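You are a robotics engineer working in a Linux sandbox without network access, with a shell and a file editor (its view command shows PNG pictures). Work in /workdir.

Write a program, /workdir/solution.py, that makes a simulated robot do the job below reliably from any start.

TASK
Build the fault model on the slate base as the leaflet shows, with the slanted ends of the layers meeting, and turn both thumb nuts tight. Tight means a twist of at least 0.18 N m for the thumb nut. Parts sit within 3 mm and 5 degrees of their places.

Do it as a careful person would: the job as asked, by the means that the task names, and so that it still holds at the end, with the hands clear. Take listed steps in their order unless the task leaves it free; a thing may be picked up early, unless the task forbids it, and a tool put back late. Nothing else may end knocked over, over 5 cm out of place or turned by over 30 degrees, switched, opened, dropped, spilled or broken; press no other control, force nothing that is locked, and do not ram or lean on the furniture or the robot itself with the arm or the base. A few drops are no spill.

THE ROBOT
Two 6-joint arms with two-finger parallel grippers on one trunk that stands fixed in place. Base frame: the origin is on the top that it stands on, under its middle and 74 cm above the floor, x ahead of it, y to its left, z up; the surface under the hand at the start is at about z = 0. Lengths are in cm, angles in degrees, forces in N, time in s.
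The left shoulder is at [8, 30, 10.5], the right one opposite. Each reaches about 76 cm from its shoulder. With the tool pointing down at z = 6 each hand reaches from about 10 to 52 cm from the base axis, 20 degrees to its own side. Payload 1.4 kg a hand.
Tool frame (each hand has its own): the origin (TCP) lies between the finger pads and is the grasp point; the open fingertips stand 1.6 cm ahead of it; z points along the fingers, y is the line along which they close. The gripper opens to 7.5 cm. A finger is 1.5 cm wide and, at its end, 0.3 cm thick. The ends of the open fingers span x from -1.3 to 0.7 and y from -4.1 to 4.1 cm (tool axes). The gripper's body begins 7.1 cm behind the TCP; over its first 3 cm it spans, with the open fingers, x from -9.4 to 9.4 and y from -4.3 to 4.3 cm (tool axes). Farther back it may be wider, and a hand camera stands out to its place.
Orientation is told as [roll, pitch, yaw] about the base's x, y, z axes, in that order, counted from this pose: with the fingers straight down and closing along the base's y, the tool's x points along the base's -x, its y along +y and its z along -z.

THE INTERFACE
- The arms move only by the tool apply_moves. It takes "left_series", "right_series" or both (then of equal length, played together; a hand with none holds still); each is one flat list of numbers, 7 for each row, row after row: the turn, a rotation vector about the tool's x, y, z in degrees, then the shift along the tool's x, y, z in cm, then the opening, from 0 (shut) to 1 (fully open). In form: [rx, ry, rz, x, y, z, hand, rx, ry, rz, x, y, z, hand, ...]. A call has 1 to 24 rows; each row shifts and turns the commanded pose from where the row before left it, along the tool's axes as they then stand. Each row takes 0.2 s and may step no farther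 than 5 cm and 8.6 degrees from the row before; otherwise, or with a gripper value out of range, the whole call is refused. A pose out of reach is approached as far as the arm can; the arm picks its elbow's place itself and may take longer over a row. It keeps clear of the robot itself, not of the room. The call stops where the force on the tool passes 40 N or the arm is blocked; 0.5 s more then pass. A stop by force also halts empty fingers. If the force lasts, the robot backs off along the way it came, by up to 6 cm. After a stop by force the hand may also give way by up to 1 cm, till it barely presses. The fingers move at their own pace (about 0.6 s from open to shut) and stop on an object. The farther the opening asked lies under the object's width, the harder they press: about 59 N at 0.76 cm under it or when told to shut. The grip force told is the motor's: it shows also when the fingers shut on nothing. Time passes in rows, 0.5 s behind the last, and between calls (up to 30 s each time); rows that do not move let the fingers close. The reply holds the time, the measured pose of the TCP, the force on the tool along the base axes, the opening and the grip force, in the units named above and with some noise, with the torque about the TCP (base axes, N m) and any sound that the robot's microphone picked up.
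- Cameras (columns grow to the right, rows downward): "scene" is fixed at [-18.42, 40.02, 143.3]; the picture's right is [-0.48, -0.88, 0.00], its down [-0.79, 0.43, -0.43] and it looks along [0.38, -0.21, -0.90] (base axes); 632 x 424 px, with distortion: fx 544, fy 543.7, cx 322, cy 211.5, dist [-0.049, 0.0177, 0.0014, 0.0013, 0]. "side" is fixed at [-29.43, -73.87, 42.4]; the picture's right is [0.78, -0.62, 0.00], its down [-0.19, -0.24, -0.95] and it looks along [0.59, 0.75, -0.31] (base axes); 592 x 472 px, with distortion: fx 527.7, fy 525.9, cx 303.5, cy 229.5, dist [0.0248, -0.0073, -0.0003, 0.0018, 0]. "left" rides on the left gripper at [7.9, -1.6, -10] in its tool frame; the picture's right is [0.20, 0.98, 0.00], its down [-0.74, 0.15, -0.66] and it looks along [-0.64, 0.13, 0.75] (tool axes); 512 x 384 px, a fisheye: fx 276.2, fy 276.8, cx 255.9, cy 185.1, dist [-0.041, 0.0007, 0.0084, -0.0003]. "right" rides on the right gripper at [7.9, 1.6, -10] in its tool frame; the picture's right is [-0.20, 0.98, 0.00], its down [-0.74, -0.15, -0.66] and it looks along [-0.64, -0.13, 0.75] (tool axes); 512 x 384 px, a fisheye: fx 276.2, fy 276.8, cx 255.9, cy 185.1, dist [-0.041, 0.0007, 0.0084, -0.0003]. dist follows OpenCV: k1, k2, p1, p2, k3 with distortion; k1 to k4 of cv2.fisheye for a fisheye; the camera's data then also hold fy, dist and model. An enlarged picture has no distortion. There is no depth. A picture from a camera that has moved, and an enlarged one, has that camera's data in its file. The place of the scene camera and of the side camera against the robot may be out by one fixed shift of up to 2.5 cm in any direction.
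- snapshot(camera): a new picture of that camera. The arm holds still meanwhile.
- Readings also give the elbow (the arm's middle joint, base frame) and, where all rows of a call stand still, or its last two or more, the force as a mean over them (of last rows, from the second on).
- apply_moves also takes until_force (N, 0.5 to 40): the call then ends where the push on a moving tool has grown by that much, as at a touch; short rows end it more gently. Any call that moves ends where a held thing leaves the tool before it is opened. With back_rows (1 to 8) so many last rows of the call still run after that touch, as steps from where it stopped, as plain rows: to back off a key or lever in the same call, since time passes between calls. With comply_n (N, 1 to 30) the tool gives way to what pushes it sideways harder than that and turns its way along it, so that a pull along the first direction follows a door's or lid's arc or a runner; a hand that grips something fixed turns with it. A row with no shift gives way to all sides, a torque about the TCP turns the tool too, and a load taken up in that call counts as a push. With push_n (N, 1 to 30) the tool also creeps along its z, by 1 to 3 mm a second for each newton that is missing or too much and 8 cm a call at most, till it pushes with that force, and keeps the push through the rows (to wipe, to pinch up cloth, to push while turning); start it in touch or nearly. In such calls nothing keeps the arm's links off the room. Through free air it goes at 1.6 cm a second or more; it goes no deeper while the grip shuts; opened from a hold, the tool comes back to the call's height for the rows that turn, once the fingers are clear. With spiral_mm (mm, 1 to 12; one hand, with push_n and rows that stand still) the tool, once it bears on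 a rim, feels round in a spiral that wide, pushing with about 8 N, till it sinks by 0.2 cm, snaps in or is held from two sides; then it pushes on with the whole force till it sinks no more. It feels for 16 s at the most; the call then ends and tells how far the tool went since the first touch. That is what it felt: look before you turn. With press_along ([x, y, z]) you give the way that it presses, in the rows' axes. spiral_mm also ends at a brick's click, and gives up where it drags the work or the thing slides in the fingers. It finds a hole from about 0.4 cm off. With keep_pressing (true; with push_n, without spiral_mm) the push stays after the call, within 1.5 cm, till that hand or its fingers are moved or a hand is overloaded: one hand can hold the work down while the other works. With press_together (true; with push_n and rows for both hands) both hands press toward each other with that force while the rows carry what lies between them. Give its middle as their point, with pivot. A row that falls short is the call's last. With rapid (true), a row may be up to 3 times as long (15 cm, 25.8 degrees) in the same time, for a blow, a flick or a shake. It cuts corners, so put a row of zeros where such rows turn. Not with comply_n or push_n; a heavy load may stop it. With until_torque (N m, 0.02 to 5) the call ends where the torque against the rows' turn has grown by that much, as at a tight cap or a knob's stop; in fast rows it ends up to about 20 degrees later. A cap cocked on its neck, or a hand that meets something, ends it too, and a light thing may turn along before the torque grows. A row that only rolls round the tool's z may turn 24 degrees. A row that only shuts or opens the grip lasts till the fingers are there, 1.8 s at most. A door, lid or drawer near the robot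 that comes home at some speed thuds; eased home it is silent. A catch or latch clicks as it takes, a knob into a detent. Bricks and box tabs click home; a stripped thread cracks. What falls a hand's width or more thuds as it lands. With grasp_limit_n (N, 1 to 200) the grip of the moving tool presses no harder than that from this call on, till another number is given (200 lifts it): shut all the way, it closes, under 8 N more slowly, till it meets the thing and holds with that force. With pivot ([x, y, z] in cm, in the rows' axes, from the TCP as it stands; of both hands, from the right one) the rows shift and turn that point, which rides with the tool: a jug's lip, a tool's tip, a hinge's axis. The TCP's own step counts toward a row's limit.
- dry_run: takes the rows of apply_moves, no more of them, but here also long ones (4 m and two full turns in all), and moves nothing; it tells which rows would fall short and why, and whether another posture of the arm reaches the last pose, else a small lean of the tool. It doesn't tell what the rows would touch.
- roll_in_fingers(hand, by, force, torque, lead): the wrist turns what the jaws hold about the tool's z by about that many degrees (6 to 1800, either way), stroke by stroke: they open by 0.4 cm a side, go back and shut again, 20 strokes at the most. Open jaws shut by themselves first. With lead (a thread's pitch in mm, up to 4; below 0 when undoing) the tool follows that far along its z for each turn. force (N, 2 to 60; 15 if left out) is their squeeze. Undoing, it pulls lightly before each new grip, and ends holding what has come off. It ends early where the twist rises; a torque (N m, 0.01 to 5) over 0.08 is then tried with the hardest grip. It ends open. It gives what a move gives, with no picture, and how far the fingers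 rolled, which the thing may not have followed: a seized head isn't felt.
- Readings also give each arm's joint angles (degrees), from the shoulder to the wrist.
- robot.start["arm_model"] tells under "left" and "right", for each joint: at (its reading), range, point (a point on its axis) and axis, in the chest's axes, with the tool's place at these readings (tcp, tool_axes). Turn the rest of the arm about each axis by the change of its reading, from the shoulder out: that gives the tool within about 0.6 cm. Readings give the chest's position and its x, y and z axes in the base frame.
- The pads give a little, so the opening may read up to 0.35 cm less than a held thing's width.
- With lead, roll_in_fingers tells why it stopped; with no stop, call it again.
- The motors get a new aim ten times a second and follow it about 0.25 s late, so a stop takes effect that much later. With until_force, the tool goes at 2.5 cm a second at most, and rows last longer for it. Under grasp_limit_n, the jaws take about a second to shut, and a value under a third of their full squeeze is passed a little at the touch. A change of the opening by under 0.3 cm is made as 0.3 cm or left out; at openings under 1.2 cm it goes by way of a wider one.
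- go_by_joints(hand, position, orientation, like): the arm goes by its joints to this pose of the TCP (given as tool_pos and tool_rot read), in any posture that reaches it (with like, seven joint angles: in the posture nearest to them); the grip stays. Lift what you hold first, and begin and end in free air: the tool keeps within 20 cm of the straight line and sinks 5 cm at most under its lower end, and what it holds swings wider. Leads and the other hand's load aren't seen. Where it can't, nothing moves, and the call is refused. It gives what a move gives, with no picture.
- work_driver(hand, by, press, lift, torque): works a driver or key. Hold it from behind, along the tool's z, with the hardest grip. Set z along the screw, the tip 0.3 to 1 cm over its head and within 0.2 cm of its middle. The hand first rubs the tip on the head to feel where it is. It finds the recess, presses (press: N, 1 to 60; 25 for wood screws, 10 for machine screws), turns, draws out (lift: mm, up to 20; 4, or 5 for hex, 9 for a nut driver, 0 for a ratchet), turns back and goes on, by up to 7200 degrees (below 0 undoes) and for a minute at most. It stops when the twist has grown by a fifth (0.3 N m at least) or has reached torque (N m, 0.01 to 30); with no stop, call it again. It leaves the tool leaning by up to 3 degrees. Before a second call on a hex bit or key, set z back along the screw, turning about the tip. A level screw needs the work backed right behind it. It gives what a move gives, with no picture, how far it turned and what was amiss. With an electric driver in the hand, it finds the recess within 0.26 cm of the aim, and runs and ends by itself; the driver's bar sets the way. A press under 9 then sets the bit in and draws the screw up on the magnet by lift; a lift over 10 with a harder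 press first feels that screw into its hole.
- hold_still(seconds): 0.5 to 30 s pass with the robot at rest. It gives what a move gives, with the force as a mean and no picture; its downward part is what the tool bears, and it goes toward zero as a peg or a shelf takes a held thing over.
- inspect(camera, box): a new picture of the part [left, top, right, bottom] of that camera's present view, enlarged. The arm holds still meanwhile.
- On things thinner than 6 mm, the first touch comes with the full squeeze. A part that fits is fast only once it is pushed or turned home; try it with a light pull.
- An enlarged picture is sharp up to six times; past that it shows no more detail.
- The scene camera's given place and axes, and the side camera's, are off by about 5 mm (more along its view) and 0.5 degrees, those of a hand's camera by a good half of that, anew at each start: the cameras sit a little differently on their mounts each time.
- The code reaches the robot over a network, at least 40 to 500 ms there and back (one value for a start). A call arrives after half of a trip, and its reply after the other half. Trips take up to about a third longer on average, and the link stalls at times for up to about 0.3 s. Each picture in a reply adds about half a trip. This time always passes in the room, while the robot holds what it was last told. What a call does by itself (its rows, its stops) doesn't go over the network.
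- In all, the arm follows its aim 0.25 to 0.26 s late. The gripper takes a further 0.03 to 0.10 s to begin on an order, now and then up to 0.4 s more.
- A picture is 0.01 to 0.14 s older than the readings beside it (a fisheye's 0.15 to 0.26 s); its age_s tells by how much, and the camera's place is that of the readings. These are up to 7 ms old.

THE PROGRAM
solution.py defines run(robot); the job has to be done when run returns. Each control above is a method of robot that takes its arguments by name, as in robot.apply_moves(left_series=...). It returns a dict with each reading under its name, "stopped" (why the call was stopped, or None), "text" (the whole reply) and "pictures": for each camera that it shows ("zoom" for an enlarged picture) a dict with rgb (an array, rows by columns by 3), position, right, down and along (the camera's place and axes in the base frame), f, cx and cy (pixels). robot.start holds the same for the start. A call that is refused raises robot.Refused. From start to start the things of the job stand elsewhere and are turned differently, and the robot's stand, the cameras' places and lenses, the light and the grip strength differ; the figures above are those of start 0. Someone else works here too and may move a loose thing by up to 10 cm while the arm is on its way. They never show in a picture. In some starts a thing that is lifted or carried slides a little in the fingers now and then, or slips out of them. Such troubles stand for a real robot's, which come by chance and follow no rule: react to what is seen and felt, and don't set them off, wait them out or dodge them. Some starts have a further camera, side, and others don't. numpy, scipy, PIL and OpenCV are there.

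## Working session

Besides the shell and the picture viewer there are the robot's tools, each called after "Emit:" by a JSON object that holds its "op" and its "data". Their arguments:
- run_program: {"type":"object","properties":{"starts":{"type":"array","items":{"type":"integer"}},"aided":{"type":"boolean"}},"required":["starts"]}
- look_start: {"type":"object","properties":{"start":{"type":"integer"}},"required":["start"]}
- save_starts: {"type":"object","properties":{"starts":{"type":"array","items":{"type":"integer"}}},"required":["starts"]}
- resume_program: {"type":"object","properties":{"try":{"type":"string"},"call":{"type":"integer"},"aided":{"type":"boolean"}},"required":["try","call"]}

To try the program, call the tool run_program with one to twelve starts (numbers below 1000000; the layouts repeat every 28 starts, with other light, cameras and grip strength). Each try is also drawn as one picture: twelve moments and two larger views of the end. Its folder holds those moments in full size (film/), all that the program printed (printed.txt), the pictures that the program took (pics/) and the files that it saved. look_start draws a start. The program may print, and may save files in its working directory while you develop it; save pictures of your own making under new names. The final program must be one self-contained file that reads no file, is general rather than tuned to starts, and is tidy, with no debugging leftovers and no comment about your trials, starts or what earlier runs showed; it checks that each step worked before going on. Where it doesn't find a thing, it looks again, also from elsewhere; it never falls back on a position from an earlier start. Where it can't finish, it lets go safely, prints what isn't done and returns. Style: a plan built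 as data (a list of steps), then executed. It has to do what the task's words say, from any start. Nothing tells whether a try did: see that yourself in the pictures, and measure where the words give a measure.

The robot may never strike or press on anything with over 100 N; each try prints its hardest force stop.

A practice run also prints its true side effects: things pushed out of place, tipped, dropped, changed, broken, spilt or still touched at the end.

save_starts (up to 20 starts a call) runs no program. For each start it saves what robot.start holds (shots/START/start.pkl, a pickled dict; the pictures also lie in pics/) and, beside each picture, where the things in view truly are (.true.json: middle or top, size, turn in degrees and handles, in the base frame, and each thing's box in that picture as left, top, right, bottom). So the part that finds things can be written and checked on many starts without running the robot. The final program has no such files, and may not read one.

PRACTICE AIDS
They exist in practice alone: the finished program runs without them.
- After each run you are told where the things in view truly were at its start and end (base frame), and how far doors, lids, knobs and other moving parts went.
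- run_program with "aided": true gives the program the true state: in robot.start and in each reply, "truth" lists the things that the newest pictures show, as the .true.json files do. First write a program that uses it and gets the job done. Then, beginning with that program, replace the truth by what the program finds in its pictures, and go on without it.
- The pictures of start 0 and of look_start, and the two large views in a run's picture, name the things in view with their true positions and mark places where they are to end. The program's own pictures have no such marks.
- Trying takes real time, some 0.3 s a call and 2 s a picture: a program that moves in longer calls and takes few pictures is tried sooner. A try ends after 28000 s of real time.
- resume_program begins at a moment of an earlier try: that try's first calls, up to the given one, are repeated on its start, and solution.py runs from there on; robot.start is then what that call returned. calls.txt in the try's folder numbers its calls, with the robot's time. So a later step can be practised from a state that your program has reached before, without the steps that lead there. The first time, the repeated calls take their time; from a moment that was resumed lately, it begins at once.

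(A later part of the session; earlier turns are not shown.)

```bash
cd /workdir && ls && wc -l src/* && cat build.sh && cat src/a_geom.py src/b_cam.py src/c_shapes.py
```

```text
ba.py
build.sh
dev.py
fake.py
mont.py
pics
plan_test.py
runs
shots
solution.py
src
start0
t_cal.py
tab.py
  151 src/a_geom.py
   60 src/b_cam.py
  199 src/c_shapes.py
  171 src/d_fit.py
   73 src/e_room.py
  180 src/f_calib.py
  224 src/g_arm.py
  135 src/h_room.py
   45 src/i_calibrate.py
  123 src/j_skills.py
  113 src/k_layers.py
   40 src/x_base.py
   45 src/x_dev.py
   31 src/x_exp1.py
   28 src/x_exp2.py
   38 src/x_exp3.py
   52 src/x_exp4.py
   21 src/x_exp5.py
 1729 total
#!/bin/bash
# usage: build.sh files...   (a_.. to h_.. are always included)
cd /workdir/src; python3 - "$@" <<'Q'
import sys,glob
fs=sorted(glob.glob('[a-w]_*.py'))+sys.argv[1:]
open('/workdir/solution.py','w').write('\n\n'.join(open(f).read().rstrip('\n')+'\n' for f in fs))
Q
import cmath
import itertools
import math

import numpy as np
import cv2
from scipy import ndimage
from scipy.spatial import ConvexHull
from scipy.spatial.distance import cdist
from scipy.spatial.transform import Rotation

# ---------------------------------------------------------------- geometry
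# A pose is a 4 x 4 matrix, in cm.

DOWN = np.diag([-1.0, 1.0, -1.0])
UP = np.array([0.0, 0.0, 1.0])


def pose(R=None, p=(0, 0, 0)):
    T = np.eye(4)
    if R is not None:
        T[:3, :3] = R
    T[:3, 3] = p
    return T


def shift(x=0.0, y=0.0, z=0.0):
    return pose(None, (x, y, z))


def rot(vector):
    """Rotation matrix of a rotation vector in degrees."""
    return cv2.Rodrigues(np.radians(np.asarray(vector, float)))[0]


def rotvec(R):
    return Rotation.from_matrix(R[:3, :3]).as_rotvec(degrees=True)


def turn(x=0.0, y=0.0, z=0.0):
    return pose(rot((x, y, z)))


def inv(T):
    R = T[:3, :3].T
    return pose(R, -R @ T[:3, 3])


def apply(T, points):
    return np.asarray(points, float) @ T[:3, :3].T + T[:3, 3]


def flat(x, y, yaw, z=0.0):
    return pose(rot((0, 0, yaw)), (x, y, z))


def yaw_of(T):
    return np.degrees(np.arctan2(T[1, 0], T[0, 0]))


def tilt_of(T):
    return np.degrees(np.arccos(np.clip(T[2, 2], -1, 1)))


def wrap(angle):
    return (angle + 180.0) % 360.0 - 180.0


def gap(A, B):
    """Distance and angle between two poses."""
    cos = (np.trace(A[:3, :3].T @ B[:3, :3]) - 1) / 2
    return np.linalg.norm(A[:3, 3] - B[:3, 3]), np.degrees(np.arccos(np.clip(cos, -1, 1)))


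def blend(A, B, t):
    R = A[:3, :3] @ rot(t * rotvec(A[:3, :3].T @ B[:3, :3]))
    return pose(R, (1 - t) * A[:3, 3] + t * B[:3, 3])


def tool_pose(reading, side):
    R = Rotation.from_euler("xyz", reading[side + "_tool_rot"], degrees=True).as_matrix()
    return pose(R @ DOWN, reading[side + "_tool_pos"])


class Kinematics:
    """One arm: a turning foot, three parallel hinges, a side hinge and a roll.

    Joint values count from the posture with the upper arm upright and the tool down.
    """

    USED = [0, 1, 3, 4, 5, 6]
    ZERO = np.array([0.0, 0.0, 90.0, 90.0, 90.0, 0.0])
    AXES = np.array([[0, 0, 1], [0, 1, 0], [0, 1, 0], [0, 1, 0], [1, 0, 0], [0, 0, 1]], float)

    def __init__(self, model, chest):
        at = np.array(model["at"])[self.USED]
        T, points, signs = np.eye(4), [], []
        for k, i in enumerate(self.USED):
            point, axis = np.array(model["point"][i]) + chest, np.array(model["axis"][i])
            points.append(apply(T, point))
            signs.append(np.sign(T[:3, :3] @ axis @ self.AXES[k]))
            R = rot(axis * (self.ZERO[k] - at[k]))
            T = T @ pose(R, point - R @ point)
        self.signs = np.array(signs)
        self.limits = np.sort((np.array(model["range"])[self.USED] - self.ZERO[:, None]) * self.signs[:, None])
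        self.points = np.array(points)
        self.points[:, 1] = points[0][1]
        self.points[4] = self.points[5] = (points[5][0], points[0][1], points[4][2])
        self.foot = self.points[0]
        self.home = pose(DOWN, apply(T, np.array(model["tcp"]) + chest))
        self.home[1, 3] = self.foot[1]
        self.wrist = apply(inv(self.home), self.points[4])

    def joints(self, reading):
        return (np.array(reading)[self.USED] - self.ZERO) * self.signs

    def frames(self, q):
        T, out = np.eye(4), []
        for point, axis, angle in zip(self.points, self.AXES, q):
            R = rot(axis * angle)
            T = T @ pose(R, point - R @ point)
            out.append(T)
        return out

    def forward(self, q):
        return self.frames(q)[-1] @ self.home

    def inverse(self, T):
        """Joint values for a tool pose, or None where the arm is too short."""
        P = self.points
        W = T[:3, :3] @ self.wrist + T[:3, 3]
        dx, dy = W[0] - P[0, 0], W[1] - P[0, 1]
        swing = math.atan2(dy, dx)
        c, s = math.cos(swing), math.sin(swing)
        M = np.array([[c, s, 0], [-s, c, 0], [0, 0, 1]]) @ T[:3, :3] @ DOWN
        side = math.asin(max(-1.0, min(1.0, -M[1, 2])))
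        pitch, roll = math.atan2(M[0, 2], M[2, 2]), math.atan2(M[1, 0], M[1, 1])
        upper, fore, hand = (complex(d[2], d[0]) for d in np.diff(P[1:5], axis=0))
        reach = complex(W[2] - P[1, 2], math.hypot(dx, dy) - P[1, 0] + P[0, 0]) - hand * cmath.exp(1j * pitch)
        cos = (abs(reach) ** 2 - abs(upper) ** 2 - abs(fore) ** 2) / (2 * abs(upper) * abs(fore))
        if abs(cos) >= 1:
            return None
        elbow = math.acos(cos) - cmath.phase(fore / upper)
        shoulder = cmath.phase(reach / (upper + fore * cmath.exp(1j * elbow)))
        return np.degrees([swing, shoulder, elbow, pitch - shoulder - elbow, side, roll])

    def margin(self, q):
        """Degrees that the tightest joint has to spare; a nearly stretched elbow counts as tight."""
        if q is None:
            return -90.0
        return min((q - self.limits[:, 0]).min(), (self.limits[:, 1] - q).min(), q[2] + 62.0)
# ---------------------------------------------------------------- cameras


class View:
    """A picture with its lens; T is the camera's pose (x right, y down, z along)."""

    def __init__(self, picture):
        self.rgb = np.ascontiguousarray(picture["rgb"])
        self.levels = self.rgb.astype(np.float32)
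        self.height, self.width = self.rgb.shape[:2]
        u, _, v = np.linalg.svd(np.array([picture["right"], picture["down"], picture["along"]], float).T)
        self.T = pose(u @ v, picture["position"])
        self.f = np.array([picture["f"], picture.get("fy", picture["f"])], float)
        self.centre = np.array([picture["cx"], picture["cy"]], float)
        self.model = picture.get("model")
        self.dist = np.array(picture["dist"], float) if self.model else None
        self.blur = 1.0 if self.model else 1.3

    def pixels(self, local):
        """Pixels of points that are given in the camera's own frame."""
        local = np.asarray(local, float)
        xy, z = local[..., :2], local[..., 2:]
        if self.model == "fisheye":
            r = np.maximum(np.linalg.norm(xy, axis=-1, keepdims=True), 1e-9)
            a = np.arctan2(r, z)
            k, a2 = self.dist, a * a
            xy = xy / r * a * (1 + a2 * (k[0] + a2 * (k[1] + a2 * (k[2] + a2 * k[3]))))
        else:
            xy = xy / np.maximum(z, 1e-3)
            if self.model:
                k1, k2, p1, p2, k3 = self.dist
                x, y = xy[..., 0], xy[..., 1]
                r2 = x * x + y * y
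                gain = 1 + r2 * (k1 + r2 * (k2 + r2 * k3))
                xy = np.stack([x * gain + 2 * p1 * x * y + p2 * (r2 + 2 * x * x),
                               y * gain + p1 * (r2 + 2 * y * y) + 2 * p2 * x * y], -1)
        return xy * self.f + self.centre

    def project(self, points):
        return self.pixels(apply(inv(self.T), points))

    def rays(self, pixels):
        """Unit directions, in the camera's own frame, of pixels."""
        pixels = np.asarray(pixels, float).reshape(-1, 2)
        xy = (pixels - self.centre) / self.f
        if self.model == "fisheye":
            r = np.maximum(np.linalg.norm(xy, axis=1, keepdims=True), 1e-9)
            a, k = r.copy(), self.dist
            for _ in range(8):
                a2 = a * a
                a = r / (1 + a2 * (k[0] + a2 * (k[1] + a2 * (k[2] + a2 * k[3]))))
            return np.hstack([xy / r * np.sin(a), np.cos(a)])
        if self.model:
            xy = cv2.undistortPoints(xy[:, None], np.eye(3), self.dist)[:, 0]
        out = np.hstack([xy, np.ones((len(xy), 1))])
        return out / np.linalg.norm(out, axis=1, keepdims=True)

    def on_plane(self, pixels, z=0.0):
        rays = self.rays(pixels) @ self.T[:3, :3].T
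        return self.T[:3, 3] + rays * ((z - self.T[2, 3]) / rays[:, 2:])
# ---------------------------------------------------------------- the kit
# The base's frame lies on the table under its middle, x along the rods, the label toward -y.
# A layer's frame lies on its underside at the inner hole, x toward its square end.

SLATE_TOP = 2.2
SLATE_OUTLINE = ((13.46, 5.945, 0.2), (13.435, 5.915, 2.15))
INNER_ROD, OUTER_ROD = 5.2, 9.0
INNER_TOP, OUTER_TOP = 13.4, 12.6
ROD_RADIUS = 0.26
WIDTH = 4.6
SQUARE_END = 5.3
HOLE_RADIUS = 0.375
SLANT = math.tan(math.radians(25))
FAULT_GAP = 0.08
THICKNESS = {"pink": 2.4, "red": 1.6, "black": 1.3, "blue": 1.6, "cream": 2.0, "yellow": 2.4, "green": 1.3}
STACKS = {-1: ("pink", "red", "black", "blue", "cream", "green"),
          1: ("red", "black", "blue", "cream", "yellow", "green")}
MODEL_TOP = SLATE_TOP + sum(THICKNESS[colour] for colour in STACKS[1])
NUT_RADIUS, NUT_BOSS, NUT_HEIGHT = 1.3, 0.5, 1.45
FINGER_REACH, FINGER_HALF = 1.6, 0.65


def grasp_pose(along, lift, lean, way=1):
    """The tool's pose in a thing's frame, with the fingertips at along and lift.

    The camera is on the side of way * x, and the hand leans toward it.
    """
    return (shift(along, 0, lift + FINGER_HALF * abs(math.sin(math.radians(lean)))) @ turn(z=90 + 90 * way)
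            @ pose(DOWN) @ turn(y=-lean) @ shift(z=-FINGER_REACH))


class Solid:
    """The convex hull of some points."""

    def __init__(self, corners):
        self.corners = np.array(corners, float)
        self.planes = np.unique(np.round(ConvexHull(self.corners).equations, 5) + 0.0, axis=0)

    def height(self, points):
        """How far points lie outside the nearest face; below zero inside."""
        return (points @ self.planes[:, :3].T + self.planes[:, 3]).max(-1)

    def hides(self, eye, points, grow=0.0):
        start = self.planes[:, :3] @ eye + self.planes[:, 3] - grow
        slope = (points - eye) @ self.planes[:, :3].T
        slope = np.where(np.abs(slope) < 1e-9, 1e-9, slope)
        t = -start / slope
        enter = np.where(slope < 0, t, 0).max(1)
        return enter < np.where(slope > 0, t, 1).min(1)

    def edges(self):
        on = np.abs(self.corners @ self.planes[:, :3].T + self.planes[:, 3]) < 1e-3
        pairs = itertools.combinations(range(len(self.corners)), 2)
        return [(self.corners[i], self.corners[j], self.planes[on[i] & on[j]])
                for i, j in pairs if (on[i] & on[j]).sum() == 2]


def box(x, y, z):
    return Solid(list(itertools.product(x, y, z)))


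def line_marks(a, b, step, weight=1.0):
    """Rows of point, direction and weight along a straight edge."""
    a, b = np.asarray(a, float), np.asarray(b, float)
    length = np.linalg.norm(b - a)
    n = max(1, int(length / step))
    t = (np.arange(n)[:, None] + 0.75) / (n + 0.5)
    return np.hstack([a + t * (b - a), np.tile(np.r_[(b - a) / length, weight], (n, 1))])


def arc_marks(centre, radius, n, weight=1.0, middle=0.0, span=2 * np.pi):
    a = middle + span * ((np.arange(n) + 0.5) / n - 0.5)
    c, s, o = np.cos(a), np.sin(a), np.zeros(n)
    return np.c_[centre[0] + radius * c, centre[1] + radius * s, centre[2] + o, -s, c, o, o + weight]


def flank_marks(eye, x, lower, upper, step, weight=1.0):
    """Both outlines of an upright cone or cylinder; lower and upper are (radius, height)."""
    toward = math.atan2(eye[1], eye[0] - x)
    half = math.acos(min(0.9, lower[0] / max(math.hypot(eye[1], eye[0] - x), 1e-6)))
    return [line_marks(*[(x + r * math.cos(a), r * math.sin(a), z) for r, z in (lower, upper)], step, weight)
            for a in (toward - half, toward + half)]


class Block:
    """A flat-faced thing that is seen by its edges."""

    has_ends = True

    def __init__(self, solid):
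        self.solid, self.solids = solid, [solid]
        self.edges = solid.edges()
        points = np.vstack([solid.corners] + [line_marks(a, b, 1.5)[:, :3] for a, b, _ in self.edges])
        self.balls = np.c_[points, np.zeros(len(points))]

    def outline(self, eye, step):
        marks = []
        for a, b, planes in self.edges:
            facing = (planes[:, :3] @ eye + planes[:, 3]) / np.linalg.norm(eye - (a + b) / 2)
            if facing.max() > 0.04:
                marks.append(line_marks(a, b, step, 0.6 if facing.min() > 0.04 else 1.0))
        return marks


class Layer(Block):
    """One stratum; side is -1 for the leaflet's left block and 1 for its right one."""

    clear, width, apertures = 0.7, WIDTH, (7.2, 6.0)

    def __init__(self, side, level):
        self.side, self.level, self.colour = side, level, STACKS[side][level]
        self.name = "%s %s layer" % ("left" if side < 0 else "right", self.colour)
        self.top = THICKNESS[self.colour]
        self.floor = SLATE_TOP + sum(THICKNESS[colour] for colour in STACKS[side][:level])
        middle = (SLATE_TOP + MODEL_TOP) / 2
        ends = [FAULT_GAP - INNER_ROD + side * SLANT * (middle - self.floor - z) for z in (0, self.top)]
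        profile = [(ends[0], 0), (ends[1], self.top), (SQUARE_END, self.top), (SQUARE_END, 0)]
        super().__init__(Solid([(x, y, z) for x, z in profile for y in (-WIDTH / 2, WIDTH / 2)]))
        self.ends = ends
        self.middle = np.array([(min(ends) + SQUARE_END) / 2, 0, self.top / 2])
        self.seat = flat(side * INNER_ROD, 0, 0 if side > 0 else 180, self.floor)

    def carrying_grasps(self):
        return [grasp_pose(self.middle[0] + way * along, self.top / 5, lean, way)
                for along in (0, 2, -2) for lean in (15, 0, 30, 45) for way in (1, -1)]

    def holes(self, eye):
        z = self.top if eye[2] > self.top else 0.0
        return [arc_marks((x, 0, z), HOLE_RADIUS, 12, 1.5) for x in (0, OUTER_ROD - INNER_ROD)]

    def marks(self, eye, step):
        return np.vstack(self.outline(eye, step) + self.holes(eye))


class Base(Block):
    """The slate with its four rods."""

    name, colour = "slate base", "slate"
    top, clear = SLATE_TOP, 0.55
    middle = np.array([0, 0, SLATE_TOP / 2])

    def __init__(self):
        super().__init__(Solid([(u * x, v * y, z) for x, y, z in SLATE_OUTLINE for u in (-1, 1) for v in (-1, 1)]))
        self.solids += [box((side * x - 0.3, side * x + 0.3), (-0.3, 0.3), (0, top)) for side in (-1, 1)
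                        for x, top in ((INNER_ROD, INNER_TOP), (OUTER_ROD, OUTER_TOP))]

    def rods(self, eye, step):
        marks = []
        for x, top, cone, tip in ((INNER_ROD, INNER_TOP - 0.08, 0.2, 0.19), (OUTER_ROD, OUTER_TOP - 0.03, 0.45, 0.13)):
            for side in (-1, 1):
                marks += flank_marks(eye, side * x, (ROD_RADIUS, SLATE_TOP), (ROD_RADIUS, top - cone), step, 0.5)
                away = math.atan2(-eye[1], side * x - eye[0])
                marks.append(arc_marks((side * x, 0, top), tip, 3, 1.0, away, 2.4))
                marks.append(arc_marks((side * x, 0, SLATE_TOP), ROD_RADIUS, 3, 0.7, away + np.pi, 2.4))
        return marks

    def marks(self, eye, step):
        return np.vstack(self.outline(eye, step) + self.rods(eye, step))


class Nut:
    """A knurled disc on a boss; its frame lies under the boss."""

    name, colour = "thumb nut", "brass"
    has_ends = False
    top, clear, width, apertures = NUT_HEIGHT, 0.6, 2 * NUT_RADIUS, (5.0, 4.0)
    middle = np.array([0, 0, (NUT_BOSS + NUT_HEIGHT) / 2])

    def __init__(self):
        rims = np.vstack([arc_marks((0, 0, z), NUT_RADIUS, 12)[:, :3] for z in (0, NUT_HEIGHT)])
        self.solid = Solid(rims)
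        self.solids = [self.solid]
        self.balls = np.c_[rims, np.zeros(len(rims))]

    def marks(self, eye, step):
        toward, n = math.atan2(eye[1], eye[0]), int(np.clip(8 / step, 16, 60))
        marks = [arc_marks((0, 0, NUT_HEIGHT), NUT_RADIUS, n // 2, 1.0, toward + np.pi, np.pi),
                 arc_marks((0, 0, NUT_HEIGHT), NUT_RADIUS, n // 2, 0.6, toward, np.pi),
                 arc_marks((0, 0, NUT_HEIGHT), 0.3, 10, 0.8)]
        if np.hypot(*eye[:2]) > 2 * NUT_RADIUS:
            marks += flank_marks(eye, 0, (NUT_RADIUS, NUT_BOSS), (NUT_RADIUS, NUT_HEIGHT), step)
            marks.append(arc_marks((0, 0, NUT_BOSS), NUT_RADIUS, n // 2, 0.8, toward, 2.8))
        return np.vstack(marks)


class Leaflet:
    """A board that leans back from its front edge, at -y."""

    name, colour = "leaflet", "paper"
    has_ends = True
    FACE = np.array([(-21, -9.65, 0), (21, -9.65, 0), (21, 4.5, 26.5), (-21, 4.5, 26.5)])
    middle = FACE.mean(0)

    def __init__(self):
        self.solid = Solid(np.vstack([self.FACE, [(-21, 9.65, 0), (21, 9.65, 0)]]))
        self.solids = [self.solid]

    def marks(self, eye, step):
        return np.vstack([line_marks(a, b, step) for a, b in zip(self.FACE, np.roll(self.FACE, 1, 0))])
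```

```bash
cd /workdir && cat src/d_fit.py src/e_room.py src/f_calib.py
```

```text
# ---------------------------------------------------------------- fitting outlines to pictures


def nudge(d):
    """The pose of a small turn (degrees) and shift."""
    return pose(rot(d[:3]), d[3:])


def offset(A, B):
    D = inv(A) @ B
    return np.r_[rotvec(D), D[:3, 3]]


def adjoint(T):
    """Carries a small turn and shift out of frame T."""
    R, A = T[:3, :3], np.zeros((6, 6))
    A[:3, :3] = A[3:, 3:] = R
    A[3:, :3] = np.cross(np.eye(3), T[:3, 3]) @ R * (np.pi / 180)
    return A


def leeway(*deviations):
    """The covariance of independent turns about, and shifts along, a frame's axes."""
    return np.diag(np.square(deviations))


def sample(image, pixels):
    pixels = np.asarray(pixels, np.float32)
    return cv2.remap(image, pixels[..., 0], pixels[..., 1], cv2.INTER_LINEAR, borderMode=cv2.BORDER_REPLICATE)


def in_picture(view, pixels, border=3):
    x, y = pixels[..., 0], pixels[..., 1]
    inside = (x > border) & (y > border) & (x < view.width - 1 - border) & (y < view.height - 1 - border)
    if view.model == "fisheye":
        inside &= np.hypot(x - view.width / 2, y - view.height / 2) < 0.53 * view.width
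    return inside


def visible_marks(view, shape, T, blockers, spacing):
    """Marks on the edges of a shape at pose T (camera frame) that no blocker hides."""
    eye = inv(T)[:3, 3]
    step = spacing * np.linalg.norm(eye - shape.middle) / view.f[0]
    marks = shape.marks(eye, step)
    points = apply(T, marks[:, :3])
    keep = in_picture(view, view.pixels(points)) & (points[:, 2] > 1)
    for solid, at, grow in blockers:
        back = inv(at)
        keep &= ~solid.hides(back[:3, 3], apply(back, points), grow)
    return marks[keep]


def marks_in_view(view, marks, T):
    pixels = view.pixels(apply(T, marks[:, :3]))
    along = view.pixels(apply(T, marks[:, :3] + 0.02 * marks[:, 3:6])) - pixels
    along /= np.maximum(np.linalg.norm(along, axis=1, keepdims=True), 1e-9)
    return pixels, along, along[:, ::-1] * (1, -1)


def find_steps(view, pixels, along, normal, reach, blur):
    """The steps in colour across each mark: their distances from it and their weights."""
    pad = int(4 * blur) + 2
    s = np.arange(-reach - pad, reach + pad + 0.1, 0.5)
    grid = pixels[:, None] + s[None, :, None] * normal[:, None]
    profile = np.mean([sample(view.levels, grid + t * blur * along[:, None]) for t in (-1.5, -0.5, 0.5, 1.5)], 0)
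    sharp, broad = (ndimage.gaussian_filter1d(profile, k * blur, axis=1, order=1) * blur * n
                    for k, n in ((1.2, 5.0), (4.0, 10.0)))
    slope = np.linalg.norm(sharp, axis=2)
    left, mid, right = slope[:, :-2], slope[:, 1:-1], slope[:, 2:]
    peak = (mid > left) & (mid >= right) & (np.abs(s[1:-1]) <= reach)
    where = s[1:-1] + 0.25 * (left - right) / np.minimum(left - 2 * mid + right, -1e-6)
    sharp, broad = (np.linalg.norm(g / (profile + 30), axis=2)[:, 1:-1] for g in (sharp, broad))
    power = np.sqrt(sharp * np.minimum(broad, 2 * sharp)) * peak
    best = np.argsort(-power, axis=1)[:, :5]
    power = np.take_along_axis(power, best, 1)
    return np.take_along_axis(where, best, 1) * (power > 0), power ** 2 / (power ** 2 + 0.12 ** 2)


class Fit:
    """A pose in the camera's frame, what the picture tells about it, and the share of edges found.

    T respects the prior pose; free is where the picture alone would put it.
    """

    def __init__(self, T, free=None, information=None, score=0.0, count=0):
        self.T, self.free, self.information, self.score, self.count = T, free, information, score, count


def fit_edges(view, shape, T, prior, covariance, reach, blockers, blur):
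    """Move a shape from pose T (camera frame) till its edges lie on those in the picture."""
    stiff = np.linalg.inv(covariance)
    fine = 0.8 * blur
    widths = [max(fine, w) for w in (reach / 1.5, reach / 2.5, reach / 4.5)] + [1.3 * fine, fine]
    for stage, width in enumerate(widths):
        marks = visible_marks(view, shape, T, blockers, 5 * blur)
        if len(marks) < 8:
            return Fit(T)
        pixels, along, normal = marks_in_view(view, marks, T)
        where, weight = find_steps(view, pixels, along, normal, max(reach if stage == 0 else 2.5 * width, 2.5), blur)
        J = np.stack([((view.pixels(apply(T @ nudge(d), marks[:, :3])) - pixels) * normal).sum(1) / 0.01
                      for d in 0.01 * np.eye(6)], 1)
        away, d = offset(prior, T), np.zeros(6)
        for _ in range(5):
            miss = where - (J @ d)[:, None]
            pull = weight * np.exp(-0.5 * (miss / width) ** 2)
            total = pull.sum(1)
            w = marks[:, 6] * total / (total + 0.3) / width ** 2
            information = J.T @ (J * w[:, None])
            aim = (pull * miss).sum(1) / np.maximum(total, 1e-9)
            d += np.linalg.solve(information + stiff, J.T @ (w * aim) - stiff @ (away + d))
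        T = T @ nudge(d)
    found = (weight * np.exp(-0.5 * ((where - (J @ d)[:, None]) / (1.5 * fine)) ** 2)).max(1)
    free = T @ nudge(np.linalg.solve(information + leeway(*[0.3] * 3, *[1.0] * 3), stiff @ (away + d)))
    fit = Fit(T, free, information, float(np.average(found, weights=marks[:, 6])), len(marks))
    fit.marks, fit.found = marks, found  # dev
    return fit


def edge_scores(view, marks, T, moves, blur):
    """How well the marks lie on edges for each move (camera frame) of the shape at pose T."""
    key = "tensor %.1f" % blur
    if not hasattr(view, key):
        smooth = cv2.GaussianBlur(np.log(view.levels + 30), (0, 0), blur)
        gx, gy = (cv2.Sobel(smooth, cv2.CV_32F, *d) * (0.3 * blur) for d in ((1, 0), (0, 1)))
        setattr(view, key, np.dstack([(gx * gx).sum(2), (gx * gy).sum(2), (gy * gy).sum(2)]))
    normal = marks_in_view(view, marks, T)[2]
    points = np.einsum("kij,nj->kni", moves[:, :3, :3], apply(T, marks[:, :3])) + moves[:, None, :3, 3]
    pixels = view.pixels(points)
    g = sample(getattr(view, key), pixels)
    nx, ny = normal.T
    across = g[..., 0] * nx * nx + 2 * g[..., 1] * nx * ny + g[..., 2] * ny * ny
    across = np.maximum(0, 3 * across - 2 * (g[..., 0] + g[..., 2]))
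    return np.average(across / (across + 0.15 ** 2) * in_picture(view, pixels), axis=1, weights=marks[:, 6])


def search_edges(view, shape, T, span, swivel, blockers, blur, count=3):
    """The best few poses of a shape within span pixels and swivel degrees (about its z) of pose T."""
    pitch = 2.0 * blur
    shifts = np.arange(-span, span + 0.1, pitch)
    centre = apply(T, shape.middle)
    right = np.cross((0, 1, 0), centre)
    right /= np.linalg.norm(right)
    down = np.cross(centre, right) / np.linalg.norm(centre)
    grid = np.stack(np.meshgrid(shifts, shifts, indexing="ij"), -1).reshape(-1, 2) / view.f[0]
    moves = np.tile(np.eye(4), (len(grid), 1, 1))
    moves[:, :3, :3] = Rotation.from_rotvec(grid[:, :1] * down + grid[:, 1:] * right).as_matrix()
    poses = [T @ shift(*shape.middle) @ turn(z=a) @ shift(*-shape.middle)
             for a in np.linspace(-swivel, swivel, 1 + 2 * int(np.ceil(swivel / 3.0)))]
    scores = np.zeros((len(poses), len(shifts), len(shifts)))
    for k, P in enumerate(poses):
        marks = visible_marks(view, shape, P, blockers, 8 * blur)
        if len(marks) >= 8:
            scores[k] = edge_scores(view, marks, P, moves, 1.6 * blur).reshape(scores.shape[1:])
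    peaks = (scores * (scores == ndimage.maximum_filter(scores, 5))).ravel()
    return [moves[i % len(moves)] @ poses[i // len(moves)] for i in np.argsort(-peaks)[:count]]


def locate(view, shape, T, covariance, blockers=()):
    """The best fit of a shape that is expected at pose T (camera frame) with the given covariance."""
    centre = apply(T, shape.middle)
    across = np.eye(3) - np.outer(centre, centre) / (centre @ centre)
    J = across @ T[:3, :3] @ adjoint(shift(*-shape.middle))[3:]
    scale = view.f[0] / np.linalg.norm(centre)
    span = 2.5 * scale * math.sqrt(np.linalg.eigvalsh(J @ covariance @ J.T)[-1])
    swivel = min(2.0 * math.sqrt(covariance[2, 2]), 15.0) if shape.has_ends else 0.0
    blur = view.blur
    starts = [(T, 2.5 * blur), (T, np.clip(span, 5 * blur, 9 * blur))]
    if span > 7 * blur or swivel > 3:
        starts += [(S, 6 * blur) for S in search_edges(view, shape, T, span, swivel, blockers, max(1.5 * blur, span / 24))]
    return max((fit_edges(view, shape, S, T, covariance, reach, blockers, blur) for S, reach in starts),
               key=lambda fit: fit.score)
# ---------------------------------------------------------------- the robot's shape

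FULL_OPENING = 7.5
CAMERA = np.array([7.9, 1.6, -10.0])
POLE = box((-14, 3), (-6, 6), (0, 90))


class Balls:
    """A body made of balls, given as rows of x, y, z and radius."""

    def __init__(self, rows):
        self.centres, self.radii = rows[:, :3], rows[:, 3]

    def height(self, points):
        return (cdist(points, self.centres) - self.radii).min(1)

    def hides(self, eye, points, grow=0.0):
        rays = points - eye
        length = np.linalg.norm(rays, axis=1, keepdims=True)
        along = rays / length @ (self.centres - eye).T
        nearest = np.clip(along, 0, length)
        beside = ((self.centres - eye) ** 2).sum(1) - 2 * along * nearest + nearest ** 2
        return (beside < (self.radii + grow) ** 2).any(1)


def chain(a, b, n):
    return np.linspace(np.array(a, float), np.array(b, float), n)


def moved(T, balls):
    return np.c_[apply(T, balls[:, :3]), balls[:, 3]]


def hand_balls(opening):
    """Balls in the tool's frame that cover the fingers, body, motor and camera."""
    y = opening / 2
    finger = np.vstack([chain((0.35, y + 0.2, 1.3, 0.3), (0.0, y + 1.1, -6.0, 1.3), 7),
                        chain((-0.5, y + 0.2, 1.3, 0.3), (-4.0, y + 0.9, -5.0, 1.3), 6),
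                        chain((-6.3, y + 1.0, -6.4, 1.3), (-8.5, y + 1.0, -6.8, 1.3), 2)])
    body = [(x, v, -8.3, 1.4) for x in np.linspace(-8.4, -0.3, 6) for v in (-3.2, -1.6, 0, 1.6, 3.2)]
    rest = [(-4.4, 0, -11.5, 3.3), (-4.4, 0, -15, 3.6), (-8, 0, -10.5, 2), (8.3, 1.6, -10.6, 1.8),
            (8.3, -1.6, -10.6, 1.8)]
    return np.vstack([finger, finger * (1, -1, 1, 1), body, rest, chain((0, 0, -12, 1.2), (6, 0, -11.2, 1.6), 4)])


def hand_solids(opening):
    """The fingers and the gripper's body, as they block the hand camera's view."""
    outline = ((0.6, 1.6, 0.3), (-0.7, 1.6, 0.3), (0.9, -7, 2.3), (-6.6, -7, 2.3))
    fingers = [Solid([(x, side * (opening / 2 + t), z) for x, z, thick in outline for t in (0, thick)])
               for side in (-1, 1)]
    return fingers + [box((-9.4, 0.9), (-4.5, 4.5), (-20, -6.0))]


def link_balls(kin, q):
    """Balls along the upper arm, forearm and wrist."""
    frames = kin.frames(q)
    shoulder, elbow, bend, wrist = (apply(frames[i], kin.points[i]) for i in range(1, 5))
    knuckle = apply(frames[2], kin.points[2] + (6, 0, 6))
    return np.vstack([chain((*shoulder, 5.5), (*elbow, 5.5), 5), chain((*knuckle, 5), (*bend, 4.5), 5),
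                      [(*wrist, 5.5)]])


def foot_solids(kin):
    x, y = kin.foot[:2]
    return [box((x - 4, x + 4), (y - 10.3, y + 10.3), (0, 1.2)), box((x - 5, x + 5), (y - 5, y + 5), (0, 13))]


def clearance(balls, obstacles):
    """How far each ball keeps off the obstacles, which are pairs of a body and its pose."""
    least = np.full(len(balls), 99.0)
    for body, T in obstacles:
        least = np.minimum(least, body.height(apply(inv(T), balls[:, :3])))
    return least - balls[:, 3]
# ---------------------------------------------------------------- what is not known exactly
# The cameras' places, the arms' true joint angles and the places of the things are estimated
# together from all sightings. The table's top is z = 0.


class Estimate:
    """All unknown numbers; the newest sightings are weighed anew each time, older ones are folded in."""

    WINDOW = 45

    def __init__(self):
        self.value, self.pull = np.zeros(0), np.zeros(0)
        self.information, self.covariance = np.zeros((0, 0)), np.zeros((0, 0))
        self.sightings, self.fresh = [], 0

    def add(self, guess, deviation):
        index, variance = len(self.value) + np.arange(len(guess)), np.square(deviation)
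        self.value, self.pull = np.r_[self.value, guess], np.r_[self.pull, guess / variance]
        self.information, self.covariance = (np.pad(M, (0, len(guess))) for M in (self.information, self.covariance))
        self.information[index, index], self.covariance[index, index] = 1 / variance, variance
        return index

    @staticmethod
    def predict(eye, spot):
        """A spot's pose in a camera's frame, and how it depends on which unknowns."""
        (C, by_eye), (W, by_spot) = eye.model(), spot.model()
        return inv(C) @ W, adjoint(inv(W)) @ np.c_[-by_eye, by_spot], np.r_[eye.index, spot.index]

    def expect(self, eye, spot):
        T, J, index = self.predict(eye, spot)
        return T, J @ self.covariance[np.ix_(index, index)] @ J.T + eye.jitter(T)

    def record(self, eye, spot, fit):
        information = np.linalg.solve(3 * np.eye(6) + fit.information @ eye.jitter(fit.T), fit.information)
        self.sightings.append((eye, spot, fit.free, (information + information.T) / 2))
        self.fresh += 1

    def weigh_in(self, sighting, H, b, trusted=False):
        """Add a sighting to the normal equations; one that disagrees counts less."""
        eye, spot, seen, information = sighting
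        T, J, index = self.predict(eye, spot)
        miss = offset(seen, T)
        JW = J.T @ information / (1.0 if trusted else 1 + miss @ information @ miss / 12)
        H[np.ix_(index, index)] += JW @ J
        b[index] += JW @ (J @ self.value[index] - miss)

    def solve(self):
        for stage in range(6):
            H, b = self.information.copy(), self.pull.copy()
            for age, sighting in enumerate(reversed(self.sightings)):
                self.weigh_in(sighting, H, b, stage == 0 and age < self.fresh)
            self.covariance = np.linalg.inv(H)
            before, self.value = self.value, self.covariance @ b
            if stage and np.abs(self.value - before).max() < 0.03:
                break
        self.fresh = 0
        while len(self.sightings) > self.WINDOW:
            self.weigh_in(self.sightings.pop(0), self.information, self.pull)


class Spot:
    """Where a thing rests, for as long as nobody moves it."""

    def __init__(self, estimate, T, slack, swivel):
        self.estimate = estimate
        self.index = estimate.add((T[0, 3], T[1, 3], yaw_of(T)), (slack, slack, swivel))
        self.rest = inv(flat(*estimate.value[self.index])) @ T

    def model(self):
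        x, y, yaw = self.estimate.value[self.index]
        return flat(x, y, yaw) @ self.rest, adjoint(shift(x, y))[:, [3, 4, 2]]


class Guess:
    """A pose that is only tried out."""

    index = np.zeros(0, int)

    def __init__(self, T):
        self.T = T

    def model(self):
        return self.T, np.zeros((6, 0))


def about(point, d):
    return shift(*point) @ nudge(d) @ shift(*-point)


class FixedEye:
    """The true pose of a picture from a fixed camera."""

    DEVIATION = (0.4, 0.4, 0.4, 1.4, 1.4, 1.4)

    def __init__(self, estimate, index, read):
        self.estimate, self.index, self.read = estimate, index, read

    def model(self):
        T = about(self.read[:3, 3], self.estimate.value[self.index]) @ self.read
        return T, adjoint(shift(*T[:3, 3]))

    @staticmethod
    def jitter(T):
        return leeway(0.15, 0.15, 0.15, 0.04, 0.04, 0.04)


class ArmModel:
    """How an arm truly stands at given motor angles: offsets, play, sag under its weight, foot, camera mount."""

    MASSES = np.array([1.3, 1.0, 0.45, 0.4, 0.7])
    GRIPPER_CENTRE = (-3.5, 0.0, -9.0)
    GIVE = (-0.13, 0.03, 0.05, 0.45, 0.65, 1.0)
    DEVIATION = np.r_[(0.7, 1.0, 1.5, 3.0, 3.0, 3.0), (0.06, 0.04, 0.05, 0.25, 0.35, 0.6),
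                      (0.7, 1.0, 0.3, 0.8, 0.8, 0.7), (0.25, 0.25, 0.25, 0.3, 0.3, 0.3)]

    def __init__(self, estimate, kin):
        self.estimate, self.kin = estimate, kin
        self.index = estimate.add(np.r_[np.zeros(6), self.GIVE, np.zeros(12)], self.DEVIATION)

    def errors(self):
        return self.estimate.value[self.index].reshape(4, 6)

    def stand(self):
        return about(self.kin.foot, self.errors()[2])

    def mount(self):
        return about(CAMERA * (1, 0, 1), self.errors()[3])

    def axes(self, frames):
        frames = np.array(frames)
        return (np.einsum("nij,nj->ni", frames[:, :3, :3], self.kin.AXES),
                np.einsum("nij,nj->ni", frames[:, :3, :3], self.kin.points) + frames[:, :3, 3])

    def loads(self, q, play):
        """What makes each joint give: the way the foot last turned, and gravity's torques in N m."""
        frames = self.kin.frames(q)
        axes, points = self.axes(frames)
        gripper = apply(frames[5] @ self.kin.home, self.GRIPPER_CENTRE)
        centres = np.vstack([(points[1:4] + points[2:5]) / 2, points[4], gripper])
        levers = [self.MASSES[i:] @ (centres[i:] - points[i + 1]) for i in range(5)]
        return np.r_[play, (np.cross(levers, -0.0981 * UP) * axes[1:]).sum(1)]

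    def true_joints(self, q, loads):
        offsets, give = self.errors()[:2]
        return q + offsets + give * loads

    def tool(self, q, play):
        return self.stand() @ self.kin.forward(self.true_joints(q, self.loads(q, play)))

    def motor_joints(self, T, play=0.0):
        """Motor angles that put the tool at a true pose, or None."""
        q = self.kin.inverse(inv(self.stand()) @ T)
        if q is None:
            return None
        offsets, give = self.errors()[:2]
        return q - offsets - give * self.loads(q - offsets, play)


class HandEye:
    """The true pose of a picture from a hand's camera."""

    def __init__(self, arm_model, q, play, read):
        self.arm, self.index, self.q = arm_model, arm_model.index, q
        self.loads = arm_model.loads(q, play)
        self.on_tool = inv(arm_model.kin.forward(q)) @ read

    def model(self):
        arm = self.arm
        stand = arm.stand()
        frames = stand @ np.array(arm.kin.frames(arm.true_joints(self.q, self.loads)))
        axes, points = arm.axes(frames)
        joints = np.c_[axes, np.cross(points, axes) * (np.pi / 180)].T
        tool = frames[5] @ arm.kin.home
        J = np.c_[joints, joints * self.loads, adjoint(shift(*arm.kin.foot)), adjoint(tool @ shift(*CAMERA * (1, 0, 1)))]
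        return tool @ arm.mount() @ self.on_tool, J

    @staticmethod
    def jitter(T):
        A = adjoint(inv(T))
        return A @ leeway(0.08, 0.08, 0.08, 0.03, 0.03, 0.03) @ A.T
```

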